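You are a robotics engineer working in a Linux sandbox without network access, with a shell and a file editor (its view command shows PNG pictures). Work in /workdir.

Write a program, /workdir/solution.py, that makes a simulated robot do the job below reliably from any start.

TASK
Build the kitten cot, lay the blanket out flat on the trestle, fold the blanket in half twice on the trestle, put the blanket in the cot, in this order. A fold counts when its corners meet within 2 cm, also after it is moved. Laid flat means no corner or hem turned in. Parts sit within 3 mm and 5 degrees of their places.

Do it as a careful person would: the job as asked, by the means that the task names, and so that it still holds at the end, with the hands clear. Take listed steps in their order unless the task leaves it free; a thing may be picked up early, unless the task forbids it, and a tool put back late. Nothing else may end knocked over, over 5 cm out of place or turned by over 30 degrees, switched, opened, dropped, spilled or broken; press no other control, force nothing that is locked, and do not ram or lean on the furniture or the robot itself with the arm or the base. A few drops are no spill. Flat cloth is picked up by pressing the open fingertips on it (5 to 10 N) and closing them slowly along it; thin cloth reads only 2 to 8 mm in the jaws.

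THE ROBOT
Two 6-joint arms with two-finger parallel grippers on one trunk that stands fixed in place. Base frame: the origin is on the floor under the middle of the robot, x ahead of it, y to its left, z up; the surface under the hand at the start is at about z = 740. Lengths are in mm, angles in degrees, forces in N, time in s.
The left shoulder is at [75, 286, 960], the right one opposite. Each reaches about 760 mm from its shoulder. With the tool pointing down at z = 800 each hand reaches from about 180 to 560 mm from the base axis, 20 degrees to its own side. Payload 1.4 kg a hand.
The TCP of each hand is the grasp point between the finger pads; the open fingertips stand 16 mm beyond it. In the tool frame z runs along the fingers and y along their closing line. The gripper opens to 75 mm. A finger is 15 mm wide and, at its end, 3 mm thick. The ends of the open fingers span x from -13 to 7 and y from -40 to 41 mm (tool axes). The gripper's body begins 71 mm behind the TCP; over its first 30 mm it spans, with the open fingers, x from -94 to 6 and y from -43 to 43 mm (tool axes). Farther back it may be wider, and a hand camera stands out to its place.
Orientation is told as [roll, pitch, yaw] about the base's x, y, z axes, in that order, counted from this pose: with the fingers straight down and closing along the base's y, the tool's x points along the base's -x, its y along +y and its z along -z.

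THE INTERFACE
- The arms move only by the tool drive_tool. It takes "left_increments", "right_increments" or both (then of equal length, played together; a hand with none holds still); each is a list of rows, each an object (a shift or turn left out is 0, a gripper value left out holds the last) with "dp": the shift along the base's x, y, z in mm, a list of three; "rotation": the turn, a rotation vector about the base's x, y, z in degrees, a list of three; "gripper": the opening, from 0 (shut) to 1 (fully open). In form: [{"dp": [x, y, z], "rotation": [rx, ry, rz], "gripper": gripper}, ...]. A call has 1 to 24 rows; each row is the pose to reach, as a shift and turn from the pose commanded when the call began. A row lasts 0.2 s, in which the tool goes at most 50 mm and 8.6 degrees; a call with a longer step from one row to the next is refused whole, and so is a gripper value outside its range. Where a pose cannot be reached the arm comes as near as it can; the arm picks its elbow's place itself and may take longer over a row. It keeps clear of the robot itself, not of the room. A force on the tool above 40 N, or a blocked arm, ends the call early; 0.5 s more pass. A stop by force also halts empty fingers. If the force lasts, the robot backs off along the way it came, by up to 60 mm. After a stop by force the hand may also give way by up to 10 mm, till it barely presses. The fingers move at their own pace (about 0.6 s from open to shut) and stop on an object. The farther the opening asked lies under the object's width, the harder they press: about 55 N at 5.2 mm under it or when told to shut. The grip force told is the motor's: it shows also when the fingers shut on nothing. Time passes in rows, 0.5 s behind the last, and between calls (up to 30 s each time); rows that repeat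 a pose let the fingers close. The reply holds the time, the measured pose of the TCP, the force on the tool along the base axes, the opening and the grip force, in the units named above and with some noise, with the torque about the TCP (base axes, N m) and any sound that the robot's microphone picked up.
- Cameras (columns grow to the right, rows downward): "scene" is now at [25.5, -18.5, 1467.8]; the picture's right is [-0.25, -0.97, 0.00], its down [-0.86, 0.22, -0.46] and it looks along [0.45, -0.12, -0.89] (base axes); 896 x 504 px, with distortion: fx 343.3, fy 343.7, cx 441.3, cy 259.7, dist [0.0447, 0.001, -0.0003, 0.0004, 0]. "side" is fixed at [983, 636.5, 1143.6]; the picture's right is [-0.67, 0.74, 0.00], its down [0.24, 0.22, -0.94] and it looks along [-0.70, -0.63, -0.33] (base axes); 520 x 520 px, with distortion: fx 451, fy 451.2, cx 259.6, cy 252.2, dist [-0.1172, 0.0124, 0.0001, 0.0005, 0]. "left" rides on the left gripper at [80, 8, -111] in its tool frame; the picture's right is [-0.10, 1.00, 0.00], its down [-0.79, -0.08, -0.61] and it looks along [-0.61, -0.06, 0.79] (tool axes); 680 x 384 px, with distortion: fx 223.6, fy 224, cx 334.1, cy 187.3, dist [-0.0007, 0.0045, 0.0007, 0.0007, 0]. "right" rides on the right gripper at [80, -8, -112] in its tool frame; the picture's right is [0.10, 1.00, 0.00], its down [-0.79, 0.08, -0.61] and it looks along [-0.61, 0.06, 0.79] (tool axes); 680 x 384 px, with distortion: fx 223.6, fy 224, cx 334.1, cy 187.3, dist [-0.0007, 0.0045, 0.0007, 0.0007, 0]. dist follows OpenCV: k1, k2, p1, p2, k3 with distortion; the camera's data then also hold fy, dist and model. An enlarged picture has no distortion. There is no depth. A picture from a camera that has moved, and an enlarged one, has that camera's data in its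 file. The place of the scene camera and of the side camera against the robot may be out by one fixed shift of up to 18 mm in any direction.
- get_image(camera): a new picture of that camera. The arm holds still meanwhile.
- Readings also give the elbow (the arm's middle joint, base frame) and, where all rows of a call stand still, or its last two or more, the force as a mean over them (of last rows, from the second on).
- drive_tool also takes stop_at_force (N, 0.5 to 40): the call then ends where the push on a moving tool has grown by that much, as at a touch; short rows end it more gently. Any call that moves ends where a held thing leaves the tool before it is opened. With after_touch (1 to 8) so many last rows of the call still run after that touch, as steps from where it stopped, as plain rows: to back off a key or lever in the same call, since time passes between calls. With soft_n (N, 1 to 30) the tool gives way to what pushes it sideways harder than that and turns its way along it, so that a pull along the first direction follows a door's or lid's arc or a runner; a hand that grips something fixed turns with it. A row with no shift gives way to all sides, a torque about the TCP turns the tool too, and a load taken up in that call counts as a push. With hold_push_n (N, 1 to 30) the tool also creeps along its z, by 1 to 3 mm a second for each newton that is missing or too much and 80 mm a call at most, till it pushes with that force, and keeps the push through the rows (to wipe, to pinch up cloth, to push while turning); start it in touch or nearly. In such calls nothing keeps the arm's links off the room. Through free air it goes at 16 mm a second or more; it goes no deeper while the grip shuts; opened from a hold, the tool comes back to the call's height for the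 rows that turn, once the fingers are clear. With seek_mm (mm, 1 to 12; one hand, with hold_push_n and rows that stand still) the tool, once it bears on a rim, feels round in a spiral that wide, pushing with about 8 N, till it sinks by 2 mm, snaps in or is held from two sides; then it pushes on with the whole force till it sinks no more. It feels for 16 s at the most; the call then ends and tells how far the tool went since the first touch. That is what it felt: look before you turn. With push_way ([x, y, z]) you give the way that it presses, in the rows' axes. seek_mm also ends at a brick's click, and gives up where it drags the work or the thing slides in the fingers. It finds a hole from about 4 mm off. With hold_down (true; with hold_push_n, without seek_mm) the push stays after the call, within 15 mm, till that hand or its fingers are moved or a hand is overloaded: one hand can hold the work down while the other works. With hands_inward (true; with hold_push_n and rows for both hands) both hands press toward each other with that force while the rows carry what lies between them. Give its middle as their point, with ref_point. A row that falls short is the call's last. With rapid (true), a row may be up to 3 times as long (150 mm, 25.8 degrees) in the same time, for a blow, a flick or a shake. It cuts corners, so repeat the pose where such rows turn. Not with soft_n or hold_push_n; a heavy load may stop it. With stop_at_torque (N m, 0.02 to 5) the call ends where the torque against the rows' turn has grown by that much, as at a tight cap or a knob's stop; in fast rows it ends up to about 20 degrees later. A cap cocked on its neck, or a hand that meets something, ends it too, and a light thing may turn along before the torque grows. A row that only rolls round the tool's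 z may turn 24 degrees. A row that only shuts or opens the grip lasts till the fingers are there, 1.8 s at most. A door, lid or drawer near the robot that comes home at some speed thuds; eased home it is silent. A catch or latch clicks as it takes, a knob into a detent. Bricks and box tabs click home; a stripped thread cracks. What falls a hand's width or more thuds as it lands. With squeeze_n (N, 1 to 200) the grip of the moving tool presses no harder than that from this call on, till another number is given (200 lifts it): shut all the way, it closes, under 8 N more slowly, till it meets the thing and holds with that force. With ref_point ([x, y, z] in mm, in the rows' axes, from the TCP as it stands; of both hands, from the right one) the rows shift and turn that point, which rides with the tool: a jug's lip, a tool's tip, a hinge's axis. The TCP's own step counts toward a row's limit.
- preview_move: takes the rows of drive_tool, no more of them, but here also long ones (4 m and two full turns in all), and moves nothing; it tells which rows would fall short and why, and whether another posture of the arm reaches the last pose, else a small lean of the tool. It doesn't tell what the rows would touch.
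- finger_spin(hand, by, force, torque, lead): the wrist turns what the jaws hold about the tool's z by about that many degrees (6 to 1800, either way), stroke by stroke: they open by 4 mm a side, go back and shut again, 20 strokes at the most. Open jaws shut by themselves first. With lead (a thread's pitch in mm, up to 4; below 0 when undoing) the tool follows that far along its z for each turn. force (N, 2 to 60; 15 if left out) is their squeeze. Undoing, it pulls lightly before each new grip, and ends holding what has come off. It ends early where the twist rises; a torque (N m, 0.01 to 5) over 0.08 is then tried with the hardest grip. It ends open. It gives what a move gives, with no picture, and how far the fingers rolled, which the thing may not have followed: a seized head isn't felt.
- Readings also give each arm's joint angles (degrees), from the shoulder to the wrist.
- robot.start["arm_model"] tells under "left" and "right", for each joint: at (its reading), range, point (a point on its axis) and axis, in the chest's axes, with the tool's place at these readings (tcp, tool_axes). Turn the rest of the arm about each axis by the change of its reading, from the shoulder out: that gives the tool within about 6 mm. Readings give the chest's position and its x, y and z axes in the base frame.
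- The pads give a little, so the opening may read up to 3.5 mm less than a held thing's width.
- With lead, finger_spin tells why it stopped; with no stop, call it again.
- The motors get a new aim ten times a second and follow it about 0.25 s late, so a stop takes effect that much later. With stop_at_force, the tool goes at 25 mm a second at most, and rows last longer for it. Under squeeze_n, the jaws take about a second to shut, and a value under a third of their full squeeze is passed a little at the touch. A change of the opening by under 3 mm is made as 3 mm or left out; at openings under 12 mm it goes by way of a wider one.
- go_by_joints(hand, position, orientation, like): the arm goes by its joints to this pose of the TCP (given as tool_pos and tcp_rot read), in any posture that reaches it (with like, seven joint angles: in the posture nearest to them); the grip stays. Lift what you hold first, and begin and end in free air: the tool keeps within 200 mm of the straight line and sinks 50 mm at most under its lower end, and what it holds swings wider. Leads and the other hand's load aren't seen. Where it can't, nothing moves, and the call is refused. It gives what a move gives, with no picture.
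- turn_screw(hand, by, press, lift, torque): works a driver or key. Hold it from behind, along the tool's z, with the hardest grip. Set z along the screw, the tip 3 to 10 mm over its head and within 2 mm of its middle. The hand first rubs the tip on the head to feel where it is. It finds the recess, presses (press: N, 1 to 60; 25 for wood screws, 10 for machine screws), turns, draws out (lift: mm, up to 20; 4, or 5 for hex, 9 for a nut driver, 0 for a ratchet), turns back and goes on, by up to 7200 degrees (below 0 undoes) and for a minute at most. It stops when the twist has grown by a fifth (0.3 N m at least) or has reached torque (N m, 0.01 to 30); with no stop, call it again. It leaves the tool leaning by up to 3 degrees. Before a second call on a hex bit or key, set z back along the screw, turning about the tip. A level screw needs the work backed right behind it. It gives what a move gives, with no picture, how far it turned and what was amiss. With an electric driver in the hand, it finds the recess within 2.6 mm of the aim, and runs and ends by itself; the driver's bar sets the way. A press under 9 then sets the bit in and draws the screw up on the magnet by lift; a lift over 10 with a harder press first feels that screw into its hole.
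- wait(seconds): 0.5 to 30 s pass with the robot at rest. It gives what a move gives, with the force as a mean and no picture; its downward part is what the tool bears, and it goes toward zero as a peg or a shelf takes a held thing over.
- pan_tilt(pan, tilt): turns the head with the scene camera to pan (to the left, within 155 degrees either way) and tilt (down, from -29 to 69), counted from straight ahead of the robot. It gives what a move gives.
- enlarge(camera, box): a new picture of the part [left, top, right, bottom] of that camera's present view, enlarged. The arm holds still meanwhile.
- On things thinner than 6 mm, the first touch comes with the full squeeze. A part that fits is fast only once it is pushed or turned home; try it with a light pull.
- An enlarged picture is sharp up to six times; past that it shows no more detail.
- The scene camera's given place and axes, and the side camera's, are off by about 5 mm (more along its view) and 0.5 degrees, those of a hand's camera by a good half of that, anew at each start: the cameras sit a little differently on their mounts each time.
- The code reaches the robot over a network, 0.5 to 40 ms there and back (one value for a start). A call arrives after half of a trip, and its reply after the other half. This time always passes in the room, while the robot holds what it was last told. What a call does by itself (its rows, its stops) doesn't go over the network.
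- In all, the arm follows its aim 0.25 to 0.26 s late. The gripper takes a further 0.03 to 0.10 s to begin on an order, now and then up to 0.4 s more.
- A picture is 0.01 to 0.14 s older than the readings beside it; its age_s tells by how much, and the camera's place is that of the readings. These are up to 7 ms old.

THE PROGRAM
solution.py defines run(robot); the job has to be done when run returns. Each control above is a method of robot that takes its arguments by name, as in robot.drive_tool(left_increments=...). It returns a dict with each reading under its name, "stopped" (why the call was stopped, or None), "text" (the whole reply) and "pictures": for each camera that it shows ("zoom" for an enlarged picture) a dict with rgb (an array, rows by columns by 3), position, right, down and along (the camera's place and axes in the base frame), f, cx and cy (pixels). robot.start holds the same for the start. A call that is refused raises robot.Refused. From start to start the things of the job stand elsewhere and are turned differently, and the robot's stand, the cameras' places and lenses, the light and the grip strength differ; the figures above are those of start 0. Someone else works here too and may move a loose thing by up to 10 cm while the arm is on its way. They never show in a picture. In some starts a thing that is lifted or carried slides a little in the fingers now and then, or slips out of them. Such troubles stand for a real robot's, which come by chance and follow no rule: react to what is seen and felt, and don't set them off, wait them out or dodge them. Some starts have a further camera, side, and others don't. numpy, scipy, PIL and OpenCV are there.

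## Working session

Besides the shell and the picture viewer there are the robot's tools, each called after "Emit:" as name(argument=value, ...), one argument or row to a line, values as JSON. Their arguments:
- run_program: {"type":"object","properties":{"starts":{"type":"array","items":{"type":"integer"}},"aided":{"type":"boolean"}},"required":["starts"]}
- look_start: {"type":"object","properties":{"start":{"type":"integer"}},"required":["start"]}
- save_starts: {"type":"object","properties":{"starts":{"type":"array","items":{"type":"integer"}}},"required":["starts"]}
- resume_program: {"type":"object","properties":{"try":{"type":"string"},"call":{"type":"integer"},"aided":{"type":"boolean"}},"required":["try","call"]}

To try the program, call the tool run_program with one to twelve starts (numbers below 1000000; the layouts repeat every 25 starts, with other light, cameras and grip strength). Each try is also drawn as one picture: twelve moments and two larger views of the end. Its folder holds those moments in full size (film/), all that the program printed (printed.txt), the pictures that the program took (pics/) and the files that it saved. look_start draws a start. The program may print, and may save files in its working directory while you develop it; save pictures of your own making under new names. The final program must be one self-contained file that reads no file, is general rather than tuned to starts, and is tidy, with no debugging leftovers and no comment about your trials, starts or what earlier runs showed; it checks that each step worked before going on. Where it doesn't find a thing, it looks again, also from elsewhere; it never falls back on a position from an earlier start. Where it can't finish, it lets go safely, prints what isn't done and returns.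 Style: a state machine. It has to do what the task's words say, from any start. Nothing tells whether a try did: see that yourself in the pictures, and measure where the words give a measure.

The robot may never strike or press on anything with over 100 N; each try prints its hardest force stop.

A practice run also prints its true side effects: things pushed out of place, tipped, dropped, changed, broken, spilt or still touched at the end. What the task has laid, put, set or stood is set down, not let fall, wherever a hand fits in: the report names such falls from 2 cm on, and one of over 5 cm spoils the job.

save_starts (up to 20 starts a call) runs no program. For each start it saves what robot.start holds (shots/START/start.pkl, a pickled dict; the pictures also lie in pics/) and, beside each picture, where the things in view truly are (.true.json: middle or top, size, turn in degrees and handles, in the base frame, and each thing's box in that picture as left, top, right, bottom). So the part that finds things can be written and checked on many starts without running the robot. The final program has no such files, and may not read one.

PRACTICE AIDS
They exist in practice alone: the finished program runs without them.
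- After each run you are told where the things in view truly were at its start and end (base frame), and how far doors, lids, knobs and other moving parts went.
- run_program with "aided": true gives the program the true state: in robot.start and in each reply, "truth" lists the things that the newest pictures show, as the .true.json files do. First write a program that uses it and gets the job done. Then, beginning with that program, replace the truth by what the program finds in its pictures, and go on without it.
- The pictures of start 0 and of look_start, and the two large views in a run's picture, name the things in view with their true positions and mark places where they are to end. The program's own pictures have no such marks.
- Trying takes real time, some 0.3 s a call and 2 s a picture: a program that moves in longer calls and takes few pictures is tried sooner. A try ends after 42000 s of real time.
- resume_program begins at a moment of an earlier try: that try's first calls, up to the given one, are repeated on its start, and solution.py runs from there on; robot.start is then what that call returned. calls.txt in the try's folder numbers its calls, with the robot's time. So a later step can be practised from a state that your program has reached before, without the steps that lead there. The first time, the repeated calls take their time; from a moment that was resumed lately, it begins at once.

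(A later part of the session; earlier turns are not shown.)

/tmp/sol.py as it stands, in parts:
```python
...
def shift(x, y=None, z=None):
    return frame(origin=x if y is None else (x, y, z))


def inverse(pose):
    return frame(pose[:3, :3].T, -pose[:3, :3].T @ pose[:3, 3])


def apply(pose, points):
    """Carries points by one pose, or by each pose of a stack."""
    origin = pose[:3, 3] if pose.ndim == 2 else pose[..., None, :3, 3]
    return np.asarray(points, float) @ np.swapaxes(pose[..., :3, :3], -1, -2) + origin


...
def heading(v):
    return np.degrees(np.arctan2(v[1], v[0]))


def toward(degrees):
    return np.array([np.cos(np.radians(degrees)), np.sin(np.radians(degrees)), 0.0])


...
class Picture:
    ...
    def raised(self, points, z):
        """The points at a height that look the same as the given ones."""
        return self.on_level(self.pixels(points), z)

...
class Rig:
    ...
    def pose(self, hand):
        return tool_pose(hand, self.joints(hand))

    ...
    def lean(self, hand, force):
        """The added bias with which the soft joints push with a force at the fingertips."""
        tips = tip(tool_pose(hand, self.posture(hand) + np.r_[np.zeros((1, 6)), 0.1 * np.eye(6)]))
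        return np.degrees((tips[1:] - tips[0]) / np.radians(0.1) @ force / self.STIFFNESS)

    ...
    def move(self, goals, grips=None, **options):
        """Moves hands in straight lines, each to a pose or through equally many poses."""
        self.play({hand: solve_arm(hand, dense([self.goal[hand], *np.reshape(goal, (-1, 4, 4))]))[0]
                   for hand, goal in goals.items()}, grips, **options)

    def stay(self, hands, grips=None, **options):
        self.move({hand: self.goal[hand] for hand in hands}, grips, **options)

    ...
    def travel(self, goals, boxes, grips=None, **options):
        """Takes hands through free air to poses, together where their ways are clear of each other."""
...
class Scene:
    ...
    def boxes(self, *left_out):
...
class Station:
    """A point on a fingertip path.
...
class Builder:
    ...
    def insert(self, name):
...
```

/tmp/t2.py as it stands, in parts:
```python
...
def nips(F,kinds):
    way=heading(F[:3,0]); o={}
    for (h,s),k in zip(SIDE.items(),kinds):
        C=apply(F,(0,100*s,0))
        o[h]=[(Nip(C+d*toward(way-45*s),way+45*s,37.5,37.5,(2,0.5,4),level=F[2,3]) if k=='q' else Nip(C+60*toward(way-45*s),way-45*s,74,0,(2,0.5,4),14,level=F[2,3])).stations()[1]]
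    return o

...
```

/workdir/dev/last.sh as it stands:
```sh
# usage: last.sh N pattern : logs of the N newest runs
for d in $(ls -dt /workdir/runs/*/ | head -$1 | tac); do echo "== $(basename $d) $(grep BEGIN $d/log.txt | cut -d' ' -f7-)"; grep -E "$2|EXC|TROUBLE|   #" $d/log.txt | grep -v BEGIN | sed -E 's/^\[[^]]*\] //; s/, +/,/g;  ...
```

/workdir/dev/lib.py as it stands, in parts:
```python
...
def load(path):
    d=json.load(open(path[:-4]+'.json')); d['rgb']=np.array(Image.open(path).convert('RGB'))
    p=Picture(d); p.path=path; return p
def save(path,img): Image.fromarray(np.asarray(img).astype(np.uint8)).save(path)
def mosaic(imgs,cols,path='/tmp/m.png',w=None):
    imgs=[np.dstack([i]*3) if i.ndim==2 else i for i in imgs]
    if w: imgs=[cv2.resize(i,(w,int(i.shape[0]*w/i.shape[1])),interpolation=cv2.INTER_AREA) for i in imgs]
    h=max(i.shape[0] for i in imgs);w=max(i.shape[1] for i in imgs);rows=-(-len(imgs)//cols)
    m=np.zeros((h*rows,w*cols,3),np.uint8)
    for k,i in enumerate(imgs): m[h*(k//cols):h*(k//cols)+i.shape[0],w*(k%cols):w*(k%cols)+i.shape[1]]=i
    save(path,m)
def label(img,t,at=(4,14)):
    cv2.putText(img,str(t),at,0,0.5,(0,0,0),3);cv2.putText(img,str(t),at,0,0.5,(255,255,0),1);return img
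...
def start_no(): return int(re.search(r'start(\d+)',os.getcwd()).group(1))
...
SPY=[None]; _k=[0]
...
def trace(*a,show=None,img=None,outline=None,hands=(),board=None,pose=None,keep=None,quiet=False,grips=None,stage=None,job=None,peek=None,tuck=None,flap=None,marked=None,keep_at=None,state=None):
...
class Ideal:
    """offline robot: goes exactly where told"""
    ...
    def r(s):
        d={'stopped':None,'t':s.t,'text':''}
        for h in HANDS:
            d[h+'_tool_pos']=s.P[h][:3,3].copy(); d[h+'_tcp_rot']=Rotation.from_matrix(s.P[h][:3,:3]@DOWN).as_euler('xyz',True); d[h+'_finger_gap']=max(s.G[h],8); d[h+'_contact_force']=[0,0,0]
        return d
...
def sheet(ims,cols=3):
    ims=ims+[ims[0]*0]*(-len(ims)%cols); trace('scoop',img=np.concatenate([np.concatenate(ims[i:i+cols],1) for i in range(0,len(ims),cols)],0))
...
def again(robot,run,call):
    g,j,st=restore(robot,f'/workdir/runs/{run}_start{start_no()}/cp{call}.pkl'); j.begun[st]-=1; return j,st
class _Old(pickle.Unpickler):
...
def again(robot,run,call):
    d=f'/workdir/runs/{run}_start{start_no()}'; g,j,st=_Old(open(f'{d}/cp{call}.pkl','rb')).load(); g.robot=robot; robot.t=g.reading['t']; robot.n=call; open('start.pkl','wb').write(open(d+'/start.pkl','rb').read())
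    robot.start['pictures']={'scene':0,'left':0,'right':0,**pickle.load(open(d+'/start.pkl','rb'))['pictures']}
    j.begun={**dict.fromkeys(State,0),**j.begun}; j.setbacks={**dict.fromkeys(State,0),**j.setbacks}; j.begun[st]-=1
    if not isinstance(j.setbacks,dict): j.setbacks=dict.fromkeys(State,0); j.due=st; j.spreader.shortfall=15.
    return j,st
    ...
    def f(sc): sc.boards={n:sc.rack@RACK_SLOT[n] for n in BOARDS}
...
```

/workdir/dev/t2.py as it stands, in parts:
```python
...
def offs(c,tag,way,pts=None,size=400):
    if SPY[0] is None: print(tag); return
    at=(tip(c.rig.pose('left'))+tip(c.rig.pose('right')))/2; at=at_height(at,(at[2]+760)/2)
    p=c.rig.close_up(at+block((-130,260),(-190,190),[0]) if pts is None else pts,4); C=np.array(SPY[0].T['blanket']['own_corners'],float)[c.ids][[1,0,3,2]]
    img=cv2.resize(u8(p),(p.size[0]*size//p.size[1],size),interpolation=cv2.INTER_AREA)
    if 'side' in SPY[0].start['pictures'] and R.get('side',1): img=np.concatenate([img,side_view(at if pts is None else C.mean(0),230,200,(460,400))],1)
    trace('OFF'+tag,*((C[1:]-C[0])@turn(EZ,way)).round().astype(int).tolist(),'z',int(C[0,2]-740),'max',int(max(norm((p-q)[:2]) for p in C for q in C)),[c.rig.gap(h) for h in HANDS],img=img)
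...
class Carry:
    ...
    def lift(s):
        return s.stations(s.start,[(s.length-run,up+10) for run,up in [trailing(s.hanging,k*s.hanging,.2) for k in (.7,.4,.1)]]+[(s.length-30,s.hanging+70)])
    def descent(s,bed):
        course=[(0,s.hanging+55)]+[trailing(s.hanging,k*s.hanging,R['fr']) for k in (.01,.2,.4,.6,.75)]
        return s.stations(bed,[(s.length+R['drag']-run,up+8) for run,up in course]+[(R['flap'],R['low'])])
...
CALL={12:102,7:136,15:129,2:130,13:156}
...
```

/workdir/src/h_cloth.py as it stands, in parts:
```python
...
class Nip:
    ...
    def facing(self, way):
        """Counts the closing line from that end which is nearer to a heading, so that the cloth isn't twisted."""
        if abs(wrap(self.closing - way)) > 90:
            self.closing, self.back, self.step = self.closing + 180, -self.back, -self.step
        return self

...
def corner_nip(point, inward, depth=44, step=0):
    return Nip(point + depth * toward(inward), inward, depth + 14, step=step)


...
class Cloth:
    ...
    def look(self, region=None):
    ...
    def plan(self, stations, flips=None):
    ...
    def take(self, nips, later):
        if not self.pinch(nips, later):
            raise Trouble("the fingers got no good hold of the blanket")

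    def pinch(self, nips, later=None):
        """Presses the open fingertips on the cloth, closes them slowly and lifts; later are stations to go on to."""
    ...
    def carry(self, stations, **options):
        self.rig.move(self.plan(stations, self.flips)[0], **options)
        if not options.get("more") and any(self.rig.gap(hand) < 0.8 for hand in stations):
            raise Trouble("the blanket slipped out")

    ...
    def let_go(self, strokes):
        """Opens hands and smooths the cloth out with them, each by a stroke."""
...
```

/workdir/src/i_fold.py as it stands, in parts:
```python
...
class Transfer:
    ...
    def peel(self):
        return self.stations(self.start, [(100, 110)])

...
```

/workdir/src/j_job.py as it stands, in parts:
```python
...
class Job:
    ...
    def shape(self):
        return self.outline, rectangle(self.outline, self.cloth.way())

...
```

View /tmp/m.png

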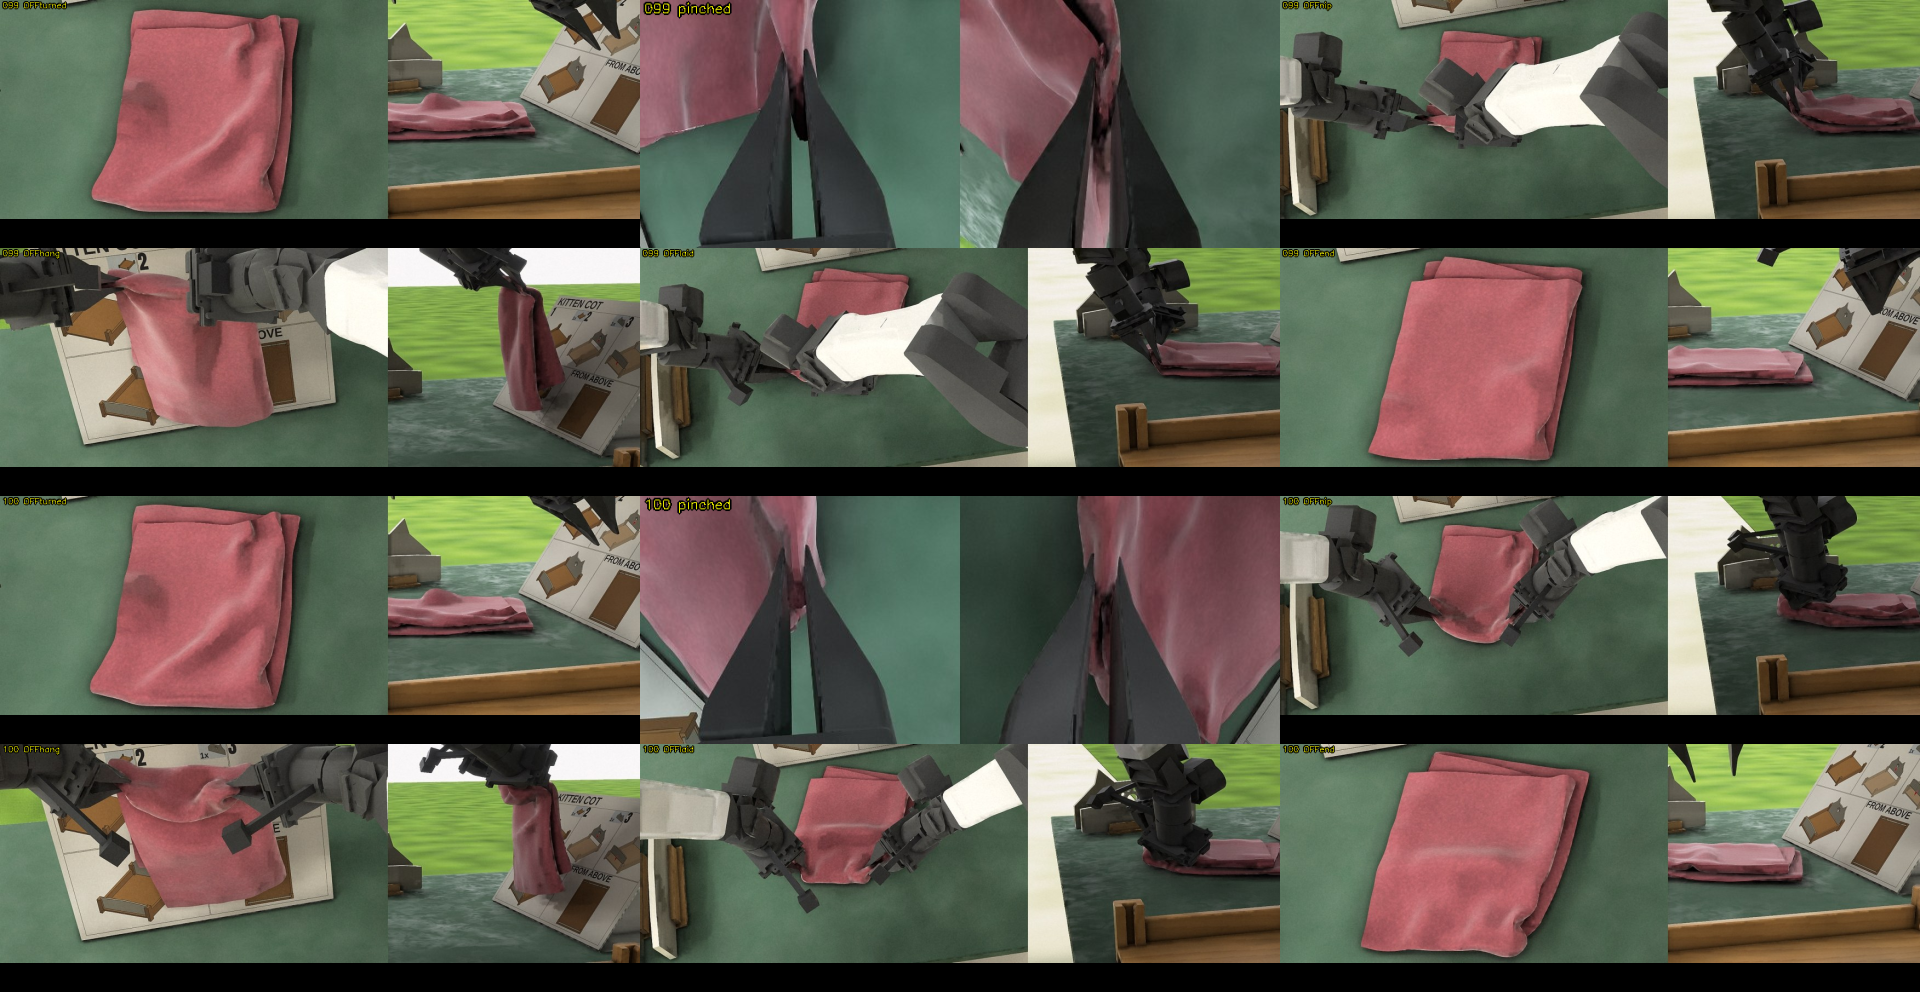

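```bash
cd /workdir && for d in $(ls -d runs/0{4[5-9],50,5[6-9],6*,7[0-3]}_start* 2>/dev/null); do b=$(grep BEGIN $d/log.txt | cut -d' ' -f7- | cut -c1-110); [ -n "$b" ] && { echo "== $(basename $d) $b"; grep -E "closing|pinched|FOLDCOT" $d/log.txt | tail -6 | sed -E 's/^\[[^]]*\] //; s/, +/,/g; s/d0.*jpg//; s/array//g; s/\[ +/[/g' | cut -c1-150; }; done | head -130
```

```text
== 045_start1 2027 tuck(robot,face=-1,sway=1)
pinched [44,16,8,0.5,0,12,5] [('r',23.0,([-1,3,9]))] CORNER [[-17,-13,3],[-16,-13,7],[-18,-14,17],[-7,-11,38]] 
pinched [44,16,8,0.5,0,12,5] [('r',9.6,([-3,0,39]))] CORNER [[-16,-4,-9],[-8,-18,-3],[-14,-13,36],[-30,-23,-36]] 
FOLDCOT [167 313 136 337] [183,-225,54] [221,-217,35] [210,-222,31] max 309
== 046_start1 2027 tuck(robot,sway=1)
pinched [44,16,8,0.5,0,12,5] [('r',9.3,([-5,5,39]))] CORNER [[-9,-15,2],[-10,-17,6],[-13,-17,15],[-12,-16,37]] 
FOLDCOT [192 286 229 267] [15,-9,32] [13,-13,38] [-7,-13,50] max 21
== 047_start1 2027 tuck(robot,face=-1,sway=1)
pinched [44,16,8,0.5,0,12,5] [('r',8.6,([-4,3,39]))] CORNER [[-9,-15,2],[-9,-16,4],[-13,-14,18],[-11,-11,35]] 
FOLDCOT [216 299  63 254] [30,-6,68] [36,3,76] [46,-18,45] max 49
== 048_start1 2027 tuck(robot)
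pinched [44,16,8,0.5,0,12,5] [('r',9.6,([-3,5,39]))] CORNER [[-8,-8,4],[-9,-15,4],[-12,-13,18],[-10,-9,36]] 
FOLDCOT [196 279 218 258] [12,-3,33] [20,-13,32] [3,-13,51] max 23
== 049_start1 2027 tuck(robot,sway=0)
pinched [44,16,8,0.5,0,12,5] [('r',8.6,([-4,2,38]))] CORNER [[-10,-15,1],[-10,-16,3],[-13,-13,17],[-12,-10,36]] 
FOLDCOT [169 285 221 260] [1,1,36] [24,-1,46] [10,-1,64] max 24
== 050_start1 2027 tuck(robot,sway=1.6,aside=36,side=22,drag=40)
pinched [44,16,8,0.5,0,12,5] [('r',8.6,([-5,4,40]))] CORNER [[-11,-26,4],[-16,-24,2],[-14,-22,21],[-11,-18,35]] 
FOLDCOT [206 231 217 275] [-1,0,36] [29,-7,40] [15,-11,61] max 30
== 056_start1 2027 try_tuck(robot,'055',260)
closing 55.40 tips [[-31,2,-3],[21,1,16]] C [[-10,-20,3],[-16,-22,9],[-35,-15,6],[-27,5,26]] 
closing 35.50 tips [[-24,1,-3],[7,1,16]] C [[-10,-20,3],[-17,-22,9],[-31,-15,4],[-29,6,26]] 
closing 17.00 tips [[-16,2,-3],[-3,1,8]] C [[-12,-19,3],[-18,-21,8],[-21,-13,2],[-30,4,21]] 
closing 7.00 tips [[-10,1,0],[-5,1,5]] C [[-10,-19,2],[-14,-21,9],[-16,-13,5],[-26,4,23]] 
pinched [('r',5.1,([-1,-1,44]))] CORNER [[-7,-13,0],[-18,4,17],[-17,-21,-35],[-11,-20,-41]] 
== 057_start1 2027 try_tuck(robot,'055',260,follow=1.0,aside=34)
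closing 53.40 tips [[-61,2,-2],[-11,1,15]] C [[-41,-27,3],[-47,-30,9],[-70,-21,2],[-60,-2,24]] 
closing 35.20 tips [[-42,1,-2],[-12,0,16]] C [[-36,-27,3],[-40,-30,14],[-51,-21,2],[-49,-4,39]] 
closing 17.00 tips [[-28,2,-3],[-15,1,8]] C [[-33,-26,2],[-41,-24,13],[-36,-21,4],[-52,-5,30]] 
closing 9.00 tips [[-15,0,1],[-8,0,7]] C [[-25,-26,2],[-27,-26,18],[-23,-23,8],[-42,-8,33]] 
pinched [('r',8.3,([-1,-4,42]))] CORNER [[-10,-21,0],[-11,-24,-5],[-15,-24,10],[-30,-6,25]] 
== 058_start1 2027 VERBOSE[0]=True; try_tuck(robot,'055',260,False,True,follow=1.1,aside=34)
pinched [('r',8.0,([-2,0,39]))] CORNER [[-9,-20,0],[-16,-22,-11],[-14,-27,10],[-30,-3,27]] 
FOLDCOT [126 321 163 271] [122,110,31] [131,105,31] [134,88,52] max 167
== 060_start13 2027 try_crease(robot,'059',101,{'right':0},see='right',cot=True)
closing 50.50 tips [[-9,0,14],[-58,-1,1]] C [[201,97,2],[211,92,9],[208,95,13],[201,91,20]] 
closing 34.40 tips [[-17,-1,15],[-48,-4,1]] C [[200,98,2],[210,92,9],[207,95,14],[199,92,20]] 
closing 19.50 tips [[-22,-3,11],[-38,-5,1]] C [[196,100,2],[206,93,9],[203,95,15],[190,93,20]] 
closing 8.40 tips [[-17,3,10],[-24,1,6]] C [[196,100,2],[207,94,9],[204,95,15],[190,94,20]] 
pinched [('r',8.4,([-2,0,41]))] CORNER [[195,97,-20]] 
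!pinched [[0,0,3],[-5,-11,10],[-4,-7,16],[-6,6,21]] max 17 [519. -121.  743.] 0.23
== 061_start13 2027 try_crease(robot,'059',101)
== 062_start13 2027 try_crease(robot,'059',101,{'right':0})
pinched [('r',8.1,([-2,0,40]))] CORNER [[193,99,-20]] 
!pinched [[0,0,3],[-6,-11,10],[-7,-7,16],[-7,10,20]] max 21 [521. -124.  743.] 0.23
== 063_start13 2027 try_crease(robot,'059',101,inset=44,depth=44,splay=45,before=74,step=14)
pinched [('l',8.4,([-4,0,41])),('r',7.8,([0,-3,40]))] CORNER [[120,178,-21]] CORNER [[258,-34,-20]] 
!pinched [[0,0,3],[-5,-11,10],[-2,-7,14],[-4,0,20]] max 12 [519. -121.  743.] 0.23
== 064_start13 2027 try_crease(robot,'059',101,inset=44,depth=44,splay=45,before=74,step=14,edge=-1,turn_by=-90,see='right')
closing 55.20 tips [[-59,2,-2],[-5,2,10]] C [[-65,3,3],[-68,16,13],[-67,10,20],[-62,8,26]] 
closing 36.00 tips [[-40,4,-2],[-7,3,11]] C [[-55,3,2],[-52,18,17],[-54,12,19],[-56,13,39]] 
closing 17.70 tips [[-22,4,-2],[-8,4,9]] C [[-37,3,3],[-35,20,16],[-39,15,18],[-40,20,44]] 
closing 7.80 tips [[-10,4,2],[-4,4,6]] C [[-22,2,7],[-24,19,18],[-27,14,21],[-37,20,42]] 
pinched [('l',7.8,([-1,1,40])),('r',7.4,([-3,0,41]))] CORNER [[60,-96,10]] CORNER [[-15,0,-1],[-20,10,12],[-18,16,9],[-30,16,33]] 
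!pinched [[0,0,40],[-9,-15,51],[-3,-12,54],[0,-23,75]] max 23 [480. -95. 780.] 0.23
== 065_start13 2027 try_squeeze(robot,'059',101,see='right')
== 066_start13 2027 try_squeeze(robot,'059',101,{'right':-1},see='right',whole=False)
closing 55.20 tips [[25,4,-2],[-31,3,-1]] C [[0,-25,4],[-12,-30,14],[-4,-27,19],[-3,-22,26]] 
closing 35.60 tips [[14,3,-2],[-22,3,-1]] C [[-1,-23,18],[-14,-28,22],[-7,-24,29],[-7,-22,35]] 
closing 19.50 tips [[5,3,-2],[-15,3,-2]] C [[-8,-24,21],[-16,-27,25],[-10,-24,34],[-14,-20,45]] 
closing 10.80 tips [[0,3,-2],[-11,3,-2]] C [[-8,-25,18],[-13,-30,21],[-14,-27,30],[-15,-20,46]] 
pinched [('r',10.8,([-3,-1,38]))] CORNER [[-3,-26,16],[-8,-31,19],[-10,-28,27],[-10,-21,43]] 
!pinched [[0,0,55],[0,-7,58],[-3,-6,66],[-9,-2,82]] max 10 [511. -133.  795.] 0.22
== 067_start13 2027 try_one(robot,'059',101,sway=60,turn_by=90,at=(20,-100))
pinched [('r',6.5,([-4,0,38]))] CORNER [[6,16,2],[7,25,10],[5,26,19],[4,19,46]] 
== 068_start13 2027 j,st=again(robot,'059',101); g=j.rig; sc=j.scene; a=u8(g.close_up(apply(sc.rack,RACK*(1.8,1.6,3)))); g.tr
== 069_start13 2027 j,st=again(robot,'059',101); g=j.rig; sc=j.scene; f=lambda y,z: sc.rack@frame(turn(EX,25)@DOWN,(0,y,z))@s
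== 070_start13 2027 j,st=again(robot,'059',101); g=j.rig; sc=j.scene; f=lambda y,z: sc.rack@frame(turn(EX,25)@DOWN,(0,y,z))@s
== 071_start13 2027 j,st=again(robot,'059',101); g=j.rig; sc=j.scene; a=side_view(apply(sc.leaflet,(0,70,110)),300,200,(660,4
== 072_start13 2027 j,st=again(robot,'059',101); g=j.rig; sc=j.scene; f0=lambda y,z: sc.leaflet@frame(turn(EX,40)@DOWN,(0,y,z
== 073_start13 2027 j,st=again(robot,'059',101); g=j.rig; sc=j.scene; Y=(-40,-20,10,25,40,55,70); p=plan_paths(g,{'left':[Sta
```

```bash
cd /workdir && for s in 1 2 5 7 9 10 11 12 13 14 15; do awk '/STATE FOLD_(ONCE|TWICE)/{f=1} /STATE (DRAW_COT|SPREAD)/{f=0} f' runs/098_start$s/log.txt | grep -E "pinched|stage|FOLD[12] " | sed -E 's/^\[[^]]*\] //; s/, +/,/g; s/d[0-9]*_[a-z]*.jpg//; s/array//g; s/\[ +/[/g; s/,\(\[[-0-9,]*\]\)//g; s/off \[[^]]*\] z \[[^]]*\] //g; s/^(FOLD.) \[[0-9 ]*\]/\1/' | cut -c1-170; done | head -84
```

```text
pinched [('l',2.9),('r',3.8)] CORNER [[6,-2,15]] CORNER [[-29,-11,3]] 
stage l tip [-26,-23,19] C [[3,13,5],[-22,-22,37]] r tip [-28,24,16] C [[7,14,3],[-49,17,19]] 
FOLD1 A [20,-2,9] B [13,-10,36]
pinched [('l',6.4),('r',6.4)] CORNER [[2,-3,4],[0,11,5]] CORNER [[99,82,6]] 
stage l tip [-37,-21,22] C [[-10,-4,3],[2,-4,14],[-50,-9,28],[-33,-26,30]] r tip [-22,62,23] C [] 
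FOLD2 [13,-2,11] [-4,2,28] [1,-14,26] max 17
pinched [('l',2.5),('r',3.8)] CORNER [[0,-3,11]] CORNER [[0,-9,0]] 
stage l tip [-25,-21,17] C [[0,8,4],[-16,-22,29]] r tip [-22,20,17] C [[12,15,8],[-26,15,19]] 
FOLD1 A [18,-5,9] B [13,-18,24]
pinched [('l',5.0),('r',4.8)] CORNER [[-7,-4,2],[-17,9,19]] CORNER [[100,96,10]] 
stage l tip [-31,-19,24] C [[-7,6,4],[1,-8,16],[-34,-19,28],[-54,-9,34]] r tip [-29,61,23] C [] 
FOLD2 [10,-12,9] [12,9,15] [-2,-6,27] max 21
pinched [('l',2.6),('r',2.6)] CORNER [[-1,-4,21]] CORNER [[0,-14,15]] 
stage l tip [-21,-17,16] C [[10,12,3],[-8,-13,39]] r tip [-25,18,17] C [[6,19,3],[-30,4,32]] 
FOLD1 A [17,-2,9] B [16,-6,9]
pinched [('l',6.9),('r',5.9)] CORNER [[-4,-6,1],[-17,0,29]] CORNER [[95,89,5]] 
stage l tip [-30,-20,23] C [[-6,11,3],[6,7,16],[-27,-23,26],[-49,-14,49]] r tip [-27,66,24] C [] 
FOLD2 [13,-6,9] [11,5,21] [8,-10,32] max 15
pinched [('l',3.4),('r',3.4)] CORNER [[6,-4,7]] CORNER [[2,8,0]] 
stage l tip [-26,-20,19] C [[8,13,3],[-19,-23,28]] r tip [-26,21,17] C [[7,21,3],[-15,39,13]] 
FOLD1 A [14,-3,18] B [7,-1,24]
pinched [('l',6.8),('r',3.0)] CORNER [[0,-2,-1],[-12,10,23]] CORNER [[103,92,0]] 
stage l tip [-34,-18,23] C [[-6,-5,3],[-1,1,12],[-31,-20,25],[-52,-4,40]] r tip [-29,48,26] C [] 
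FOLD2 [5,4,15] [3,10,21] [-7,-3,25] max 16
pinched [('l',3.8),('r',3.4)] CORNER [[6,-4,0]] CORNER [[1,-2,0]] 
stage l tip [-19,-19,18] C [[5,17,7],[-16,-24,19]] r tip [-24,18,19] C [[5,19,3],[-19,22,22]] 
FOLD1 A [23,4,18] B [8,-7,14]
pinched [('l',6.1),('r',7.2)] CORNER [[-3,-3,6],[-12,13,22]] CORNER [[89,84,10]] 
stage l tip [-32,-21,23] C [[-11,5,3],[-8,-4,20],[-29,-25,36],[-54,-10,46]] r tip [-30,59,25] C [] 
FOLD2 [7,-5,12] [10,3,18] [1,-26,21] max 30
pinched [('l',3.0),('r',3.5)] CORNER [[12,-3,0]] CORNER [[-1,-9,-2]] 
stage l tip [-24,-20,16] C [[18,16,3],[-22,-22,18]] r tip [-24,21,17] C [[7,14,3],[-25,27,18]] 
FOLD1 A [23,-19,20] B [6,-12,20]
pinched [('l',7.2),('r',6.5)] CORNER [[1,6,0],[-2,8,17]] CORNER [[100,88,2]] 
stage l tip [-36,-22,21] C [[-5,3,3],[-3,-9,20],[-36,-27,24],[-45,-17,36]] r tip [-30,51,25] C [] 
FOLD2 [7,-10,13] [3,-12,17] [-4,-14,36] max 14
pinched [('l',3.1),('r',2.5)] CORNER [[2,-2,-4]] CORNER [[8,1,2]] 
stage l tip [-21,-25,17] C [[10,13,6],[-22,-30,16]] r tip [-24,26,17] C [[10,17,3],[-21,34,20]] 
FOLD1 A [17,4,17] B [1,3,10]
pinched [('l',4.3),('r',7.4)] CORNER [[-7,-4,7],[-13,16,20]] CORNER [[95,86,8]] 
stage l tip [-26,-18,26] C [[-3,1,3],[-4,5,9],[-26,-25,37],[-46,-7,43]] r tip [-28,51,23] C [] 
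FOLD2 [0,4,9] [9,10,13] [-8,-19,20] max 33
pinched [('l',2.6),('r',3.6)] CORNER [[8,-1,-2]] CORNER [[-1,-6,-3]] 
stage l tip [-19,-21,16] C [[10,13,3],[-8,-22,19]] r tip [-24,22,16] C [[8,16,3],[-26,24,16]] 
FOLD1 A [22,-2,11] B [11,-11,25]
pinched [('l',6.4),('r',6.8)] CORNER [[-1,1,-1],[-5,16,8]] CORNER [[101,95,2]] 
stage l tip [-36,-16,24] C [[-3,1,3],[1,-6,23],[-32,-19,28],[-51,-7,30]] r tip [-34,58,24] C [] 
FOLD2 [7,-7,22] [-6,7,27] [-10,-17,44] max 25
pinched [('l',3.4),('r',4.0)] CORNER [[7,9,-3]] CORNER [[0,-10,7]] 
stage l tip [-21,-26,19] C [[8,12,4],[-24,-25,18]] r tip [-22,25,17] C [[7,13,3],[-18,24,27]] 
FOLD1 A [23,-2,25] B [9,6,13]
pinched [('l',5.9),('r',6.1)] CORNER [[-3,0,2],[-14,20,22]] CORNER [[99,83,6]] 
stage l tip [-34,-19,23] C [[-3,-4,3],[2,2,10],[-30,-21,29],[-54,-2,39]] r tip [-29,51,22] C [] 
FOLD2 [7,5,6] [15,12,11] [-8,-7,23] max 30
pinched [('l',2.7),('r',3.4)] CORNER [[8,9,12]] CORNER [[0,-13,16]] 
stage l tip [-21,-19,17] C [[6,12,3],[-26,-4,29]] r tip [-25,20,16] C [[3,17,3],[-27,17,31]] 
FOLD1 A [14,-2,11] B [10,-10,3]
pinched [('l',6.5),('r',6.5)] CORNER [[-2,0,-1],[-8,12,14]] CORNER [[99,91,2]] 
stage l tip [-33,-19,24] C [[-7,0,3],[0,-8,5],[-30,-24,29],[-50,-10,36]] r tip [-33,52,22] C [] 
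FOLD2 [8,-8,5] [5,-3,18] [-8,-20,32] max 21
pinched [('l',2.8),('r',2.5)] CORNER [[10,-6,0]] CORNER [[-7,-15,21]] 
stage l tip [-18,-21,16] C [[23,18,3],[-12,-20,17]] r tip [-22,20,16] C [[6,18,3],[-23,17,42]] 
FOLD1 A [20,-9,14] B [9,-6,7]
pinched [('l',7.1),('r',6.2)] CORNER [[0,8,-1],[-5,17,18]] CORNER [[113,88,0]] 
stage l tip [-33,-20,24] C [[-5,9,3],[1,4,9],[-39,-20,23],[-55,-4,37]] r tip [-30,56,25] C [] 
FOLD2 [6,-7,8] [8,-10,13] [-6,-14,38] max 15
pinched [('l',2.4),('r',2.4)] CORNER [[3,9,13]] CORNER [[-3,-18,15]] 
stage l tip [-21,-21,16] C [[15,20,3],[-18,-10,28]] r tip [-19,24,15] C [[6,21,3],[-22,15,33]] 
FOLD1 A [26,-12,9] B [12,-21,11]
pinched [('l',6.4),('r',4.4)] CORNER [[-5,-1,0],[-7,5,6]] CORNER [[99,94,1]] 
stage l tip [-29,-18,25] C [[-8,6,3],[1,-17,9],[-30,-23,29],[-42,-15,31]] r tip [-29,59,25] C [] 
FOLD2 [8,-21,8] [5,-9,26] [1,-21,42] max 22
pinched [('l',2.5),('r',2.7)] CORNER [[9,5,13]] CORNER [[0,-14,20]] 
stage l tip [-27,-21,15] C [[5,16,3],[-27,-14,28]] r tip [-24,20,16] C [[7,17,3],[-20,18,40]] 
FOLD1 A [20,-7,9] B [15,-12,11]
pinched [('l',6.5),('r',4.3)] CORNER [[0,2,-1],[-8,13,16]] CORNER [[104,90,0]] 
stage l tip [-32,-18,25] C [[2,1,3],[8,-9,13],[-34,-25,25],[-52,-8,34]] r tip [-29,49,24] C [] 
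FOLD2 [6,-15,12] [-3,-3,17] [-9,-13,34] max 16
pinched [('l',2.9),('r',2.5)] CORNER [[9,-1,16]] CORNER [[0,-3,18]] 
stage l tip [-26,-22,14] C [[7,17,3],[-21,-15,31]] r tip [-26,20,17] C [[5,17,3],[-20,20,35]] 
FOLD1 A [24,-11,9] B [8,-8,14]
pinched [('l',6.1),('r',4.3)] CORNER [[0,8,-1],[-5,18,11]] CORNER [[112,91,0]] 
stage l tip [-27,-18,23] C [[1,7,3],[3,1,9],[-31,-20,21],[-42,-10,32]] r tip [-31,61,27] C [] 
FOLD2 [4,-6,8] [-12,-3,24] [-13,-12,27] max 18
```

```bash
cd /workdir && rm -f /tmp/m.png && python3 - <<'E'
import sys; sys.path.insert(0,'/workdir/dev')
from lib import *
ims=[]
for s in (1,2,5,7,9,10,11,12,13,14,15):
    d=f'/workdir/runs/098_start{s}/'; st=''
    for l in open(d+'log.txt'):
        m=re.search(r'STATE (\w+)',l)
        if m: st=m[1]
        if st=='FOLD_TWICE' and 'pinched' in l: ims.append(label(np.array(Image.open(d+l.split()[-1])),s))
mosaic(ims[:12],3,w=600)
E
```

```text
(no output)
```

View /tmp/m.png

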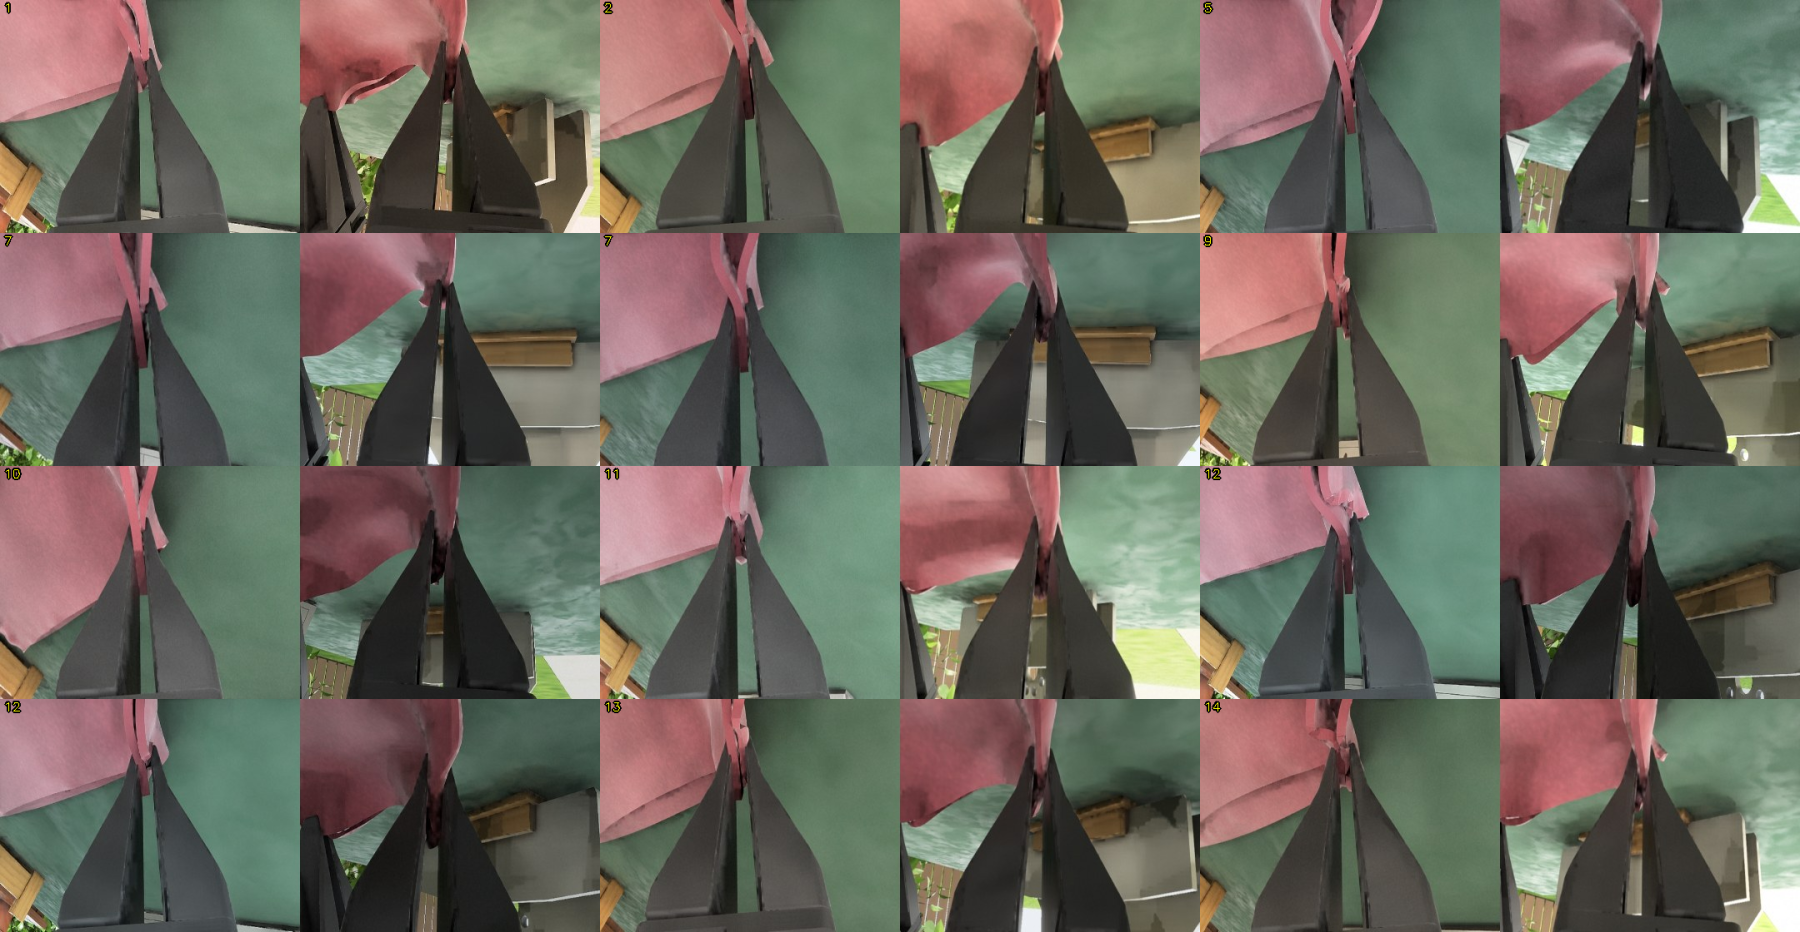

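```bash
cd /workdir && cat >> dev/t2.py <<'E'
S=dict(depth=50,step=14,pin=10,gap=48,sway=35,nod0=0,nod=30,low=22,drag=25,stroke=15,press=8,narrow=0,see=1,short=30)
class Scoop(Transfer):
    def __init__(s,o,co):
        super().__init__(o,co); way=heading(s.start[:3,0]); rim=o.picture.raised(o.points,TABLE_Z+10); s.inward=way-45
        s.corner=rim[np.argmin(rim@toward(s.inward))]; s.nips['right']=corner_nip(s.corner,s.inward,S['depth'],S['step']).facing(way)
        s.holds['right']=apply(inverse(s.start),s.nips['right'].point); s.hanging=s.length-35
    def bed(s,cot): return s.start
    def stations(s,place,course):
        st=super().stations(place,course); way=heading(place[:3,0])
        st['right']=[Station(apply(place,(run,s.holds['right'][1]-Q['narrow'],up)),way-45*(1-share),S['nod']*(1-share)+S['nod0']*share,(0.7,0.4,0.6),opening=20,margin=2,give=30*int(share),sway=-S['sway']*share) for run,up in course for share in [np.clip(up/100-0.3,0,1)]]
        return st
    def course(s,cot): return {h:s.lift(cot)[h][1::2]+s.descent(cot)[h][2:3]+s.descent(cot)[h][-1:] for h in HANDS}
def scoop_trial(f,o,co):
    c,rig=f.cloth,f.rig; Q.update({k:S[k] for k in ('low','drag','narrow','short')}); t=Scoop(o,co); way=c.way(-90); n=t.nips['right']; P['press']=S['press']; course=t.course(None)
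    if S['pin']:
        pt=n.point+S['gap']*toward(t.inward); pins=[Station(pt+up*EZ,t.inward,-35,(0.3,0.2,0.3),margin=2,give=0) for up in (90,10,10)]
        paths,flips=c.plan({'right':n.stations(),'left':pins}); rig.travel({'left':paths['left'][0]},f.scene.boxes(),{'left':0}); free=rig.sag(['left'])
        rig.move({'left':paths['left'][1]},bias={'left':free['left']+rig.lean('left',-S['pin']*EZ)},pace=.4); c.flips['left']=0; trace('pin',tip(rig.pose('left'))-pt,rig.goal['left'][:3,2])
    if S['see'] and SPY[0]: PEEK[:]=['right',[]]
    ok=c.pinch({'right':n},None if S['pin'] else course)
    if PEEK: sheet(PEEK[1],5); PEEK[:]=[]
    if S['pin']: del c.flips['left']; rig.move({'left':[shift(30*EZ)@rig.pose('left'),shift(60*toward(t.inward))@paths['left'][0]]},bias=free)
    offs(c,'nip',way); P['press']=8
    if S.get('only'): return way
    c.take({'left':t.nips['left']},None)
    c.carry(t.peel(),pace=.4); c.carry(t.lift(None),pace=.4); rig.stay(HANDS,bias=rig.sag(HANDS,.7),rows=4); offs(c,'hang',way); trace('z',[rig.goal[h][:3,2] for h in HANDS],c.flips)
    c.carry(t.descent(None),pace=.4); offs(c,'laid',way); trace('z',[rig.goal[h][:3,2] for h in HANDS])
    c.let_go({'right':-S['stroke']*toward(t.inward)}); c.flips={}
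    rig.stay(['left'],{'left':(10,75)},rows=6,more=True); rig.move({'left':shift(90*EZ)@rig.goal['left']},pace=.4); return way
def t3(robot,**k):
    j,st=again(robot,'098',CALL[start_no()]); S.update(k); c,f=j.cloth,j.folder
    way=scoop_trial(f,*j.shape())
    if not S.get('only'): o=c.look(); offs(c,'end',way,o.points)
E
cat > dev/off_t3.py <<'E'
import sys; sys.path.insert(0,'/workdir/dev')
import lib,copy
from lib import *
g,j,st=lib._Old(open(f'/workdir/runs/098_start{sys.argv[1]}/cp{sys.argv[2]}.pkl','rb')).load(); r=Ideal(); r.P=dict(g.sent); g.robot=r; c,f=j.cloth,j.folder
scoop_trial(f,*j.shape())
E
python3 dev/off_t3.py 12 102 2>&1 | cut -c1-200
```

```text
pin [-54.8  46.3 -69.7] [ 0.7 -0.5 -0.5]
pressed [(array([-22.1, -14.8, -30.4]), array([ 0.1,  0.4, -0.9]))]
pinched [('r', 8, array([-1,  2, 48]))]
nip
pressed [(array([-25. ,   6.8, -28.8]), array([ 0.3,  0.2, -0.9]))]
pinched [('l', 8, array([-14, -10,  46]))]
hang
z [array([ 0.2,  0.1, -1. ]), array([-0.1,  0.4, -0.9])] {'right': 0, 'left': 0}
laid
z [array([ 0.1, -0.2, -1. ]), array([ 0.1,  0.5, -0.8])]
```

```bash
cd /workdir && printf "t3(robot,pin=7)\nt3(robot,pin=0,step=9,press=12)\n" > dev/queue.txt
```

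```text
(no output)
```

Emit:
resume_program(
  try="098_start12",
  call=102,
  aided=true,
)

```text
start 12: the program ran to its end; ended at 273 s after 44 calls; force stops 0; side effects: none; picture: runs/101_start12/film.png
truly, at the start (base frame, mm): headboard middle [432.0, 232.0, 820.0], turned 12.0 degrees; footboard middle [443.0, 183.0, 781.0], turned 12.0 degrees; blanket middle [467.0, -175.0, 764.0], its own corners [[423.0, -102.0, 755.0], [554.0, -69.0, 751.0], [430.0, -196.0, 776.0], [301.0, -252.0, 743.0]], 22% lying open; trestle top [630.0, -100.0, 740.0], turned -90.0 degrees; cot top [485.0, -520.0, 768.0], turned -90.0 degrees; board rack middle [437.0, 207.0, 753.0], turned 12.0 degrees; kitten cot middle [485.0, -520.0, 782.0], turned -90.0 degrees
truly, at the end (base frame, mm): headboard middle [430.0, 422.0, 820.0], turned 12.0 degrees; footboard middle [441.0, 374.0, 781.0], turned 12.0 degrees; blanket middle [453.0, 32.0, 752.0], its own corners [[540.0, -100.0, 746.0], [531.0, -83.0, 764.0], [536.0, -82.0, 743.0], [535.0, -94.0, 744.0]], 25% lying open; trestle top [630.0, -100.0, 740.0], turned -90.0 degrees; cot top [485.0, -520.0, 768.0], turned -90.0 degrees; kitten cot middle [485.0, -520.0, 782.0], turned -90.0 degrees; board rack middle [435.0, 398.0, 753.0], turned 12.0 degrees; cot leaflet middle [805.0, 35.0, 873.0], turned -85.0 degrees
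```

Emit:
resume_program(
  try="098_start12",
  call=102,
  aided=true,
)

```text
start 12: the program ran to its end; ended at 274 s after 41 calls; force stops 0; side effects: none; picture: runs/102_start12/film.png
truly, at the start (base frame, mm): headboard middle [432.0, 232.0, 820.0], turned 12.0 degrees; footboard middle [443.0, 183.0, 781.0], turned 12.0 degrees; blanket middle [467.0, -175.0, 764.0], its own corners [[423.0, -102.0, 755.0], [554.0, -69.0, 751.0], [430.0, -196.0, 776.0], [301.0, -252.0, 743.0]], 22% lying open; trestle top [630.0, -100.0, 740.0], turned -90.0 degrees; cot top [485.0, -520.0, 768.0], turned -90.0 degrees; board rack middle [437.0, 207.0, 753.0], turned 12.0 degrees; kitten cot middle [485.0, -520.0, 782.0], turned -90.0 degrees
truly, at the end (base frame, mm): headboard middle [430.0, 422.0, 820.0], turned 12.0 degrees; footboard middle [441.0, 374.0, 781.0], turned 12.0 degrees; blanket middle [440.0, 51.0, 755.0], its own corners [[536.0, -93.0, 748.0], [523.0, -66.0, 757.0], [391.0, 142.0, 743.0], [528.0, -90.0, 743.0]], 25% lying open; trestle top [630.0, -100.0, 740.0], turned -90.0 degrees; cot top [485.0, -520.0, 768.0], turned -90.0 degrees; kitten cot middle [485.0, -520.0, 782.0], turned -90.0 degrees; board rack middle [435.0, 398.0, 753.0], turned 12.0 degrees; cot leaflet middle [805.0, 35.0, 873.0], turned -85.0 degrees
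```

```bash
cd /workdir; bash dev/last.sh 2 "OFF|pin|closing"; rm -f /tmp/m.png; python3 - <<'E'
import sys; sys.path.insert(0,'/workdir/dev')
from lib import *
rows=[]
for d in sorted(glob.glob('/workdir/runs/*/'),key=os.path.getmtime)[-2:]:
    L=lambda p:[np.array(Image.open(f)) for f in sorted(glob.glob(d+'d*.jpg')) if re.search(p,f)]
    for im in (L('scoop')[0][280:],np.concatenate(L('OFF(hang|end)') or L('OFF'),1)): rows.append(cv2.resize(im,(1500,im.shape[0]*1500//im.shape[1]),interpolation=cv2.INTER_AREA))
save('/tmp/m.png',np.concatenate(rows))
E
```

```text
== 101_start12 2027 t3(robot,pin=7)
pin [-1.6  1.5 12.2] [0.7 -0.5 -0.5] 
closing 47.50 tips [[-47,0,0],[-2,2,13]] C [[-44,-8,4],[-49,-8,5],[-52,-8,3],[-40,-6,27]] 
closing 31.70 tips [[-30,0,0],[-2,5,14]] C [[-30,-6,9],[-34,-6,9],[-37,-7,5],[-33,-1,37]] 
   # 117 drive_tool 229.7 ['stopped in row 4 (right hand): the held thing left the tool; the commanded pose is now the measured one']
pinched [('r',9.3,([1,-7,47]))] CORNER [[-7,-7,1],[-9,-7,-1],[-9,-7,1],[-23,-1,24]] 
OFFnip [1,1,0] [1,1,-3] [16,4,23] z 49 max 16 [0.0,9.3] 
pinched [('l',8.7,([-16,-9,39]))] CORNER [[-160,126,9],[-162,126,6],[-162,126,9]] 
OFFhang [-1,1,2] [0,2,0] [6,0,28] z 230 max 7 [8.6,8.7] 
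OFFlaid [0,2,2] [1,2,0] [9,0,29] z 26 max 9 [8.6,8.7] 
OFFend [12,-1,1] [18,4,3] [1,-5,21] z 3 max 19 [75.0,30.4] 
== 102_start12 2027 t3(robot,pin=0,step=9,press=12)
closing 48.10 tips [[-46,0,-1],[1,0,9]] C [[-39,0,2],[-47,0,6],[-55,1,23],[-26,0,18]] 
closing 30.40 tips [[-29,0,-1],[0,0,8]] C [[-37,1,1],[-36,0,6],[-41,0,23],[-24,1,20]] 
   # 115 drive_tool 223.9 ['stopped in row 4 (right hand): the held thing left the tool; the commanded pose is now the measured one']
pinched [('r',8.4,([3,-4,51]))] CORNER [[-8,0,0],[-10,3,13],[-23,4,27],[-30,-1,-47]] 
OFFnip [-16,-13,49] [-2,-8,75] [-13,-15,61] z 4 max 20 [30.4,8.4] 
pinched [('l',7.0,([-15,-8,39]))] CORNER [[-160,132,13]] 
OFFhang [195,-51,210] [202,-48,240] [199,-55,221] z 20 max 207 [6.7,8.4] 
OFFlaid [208,116,24] [221,118,52] [210,112,36] z 3 max 250 [6.7,8.4] 
OFFend [232,137,0] [235,145,5] [208,132,14] z 3 max 276 [74.7,30.0] 
```

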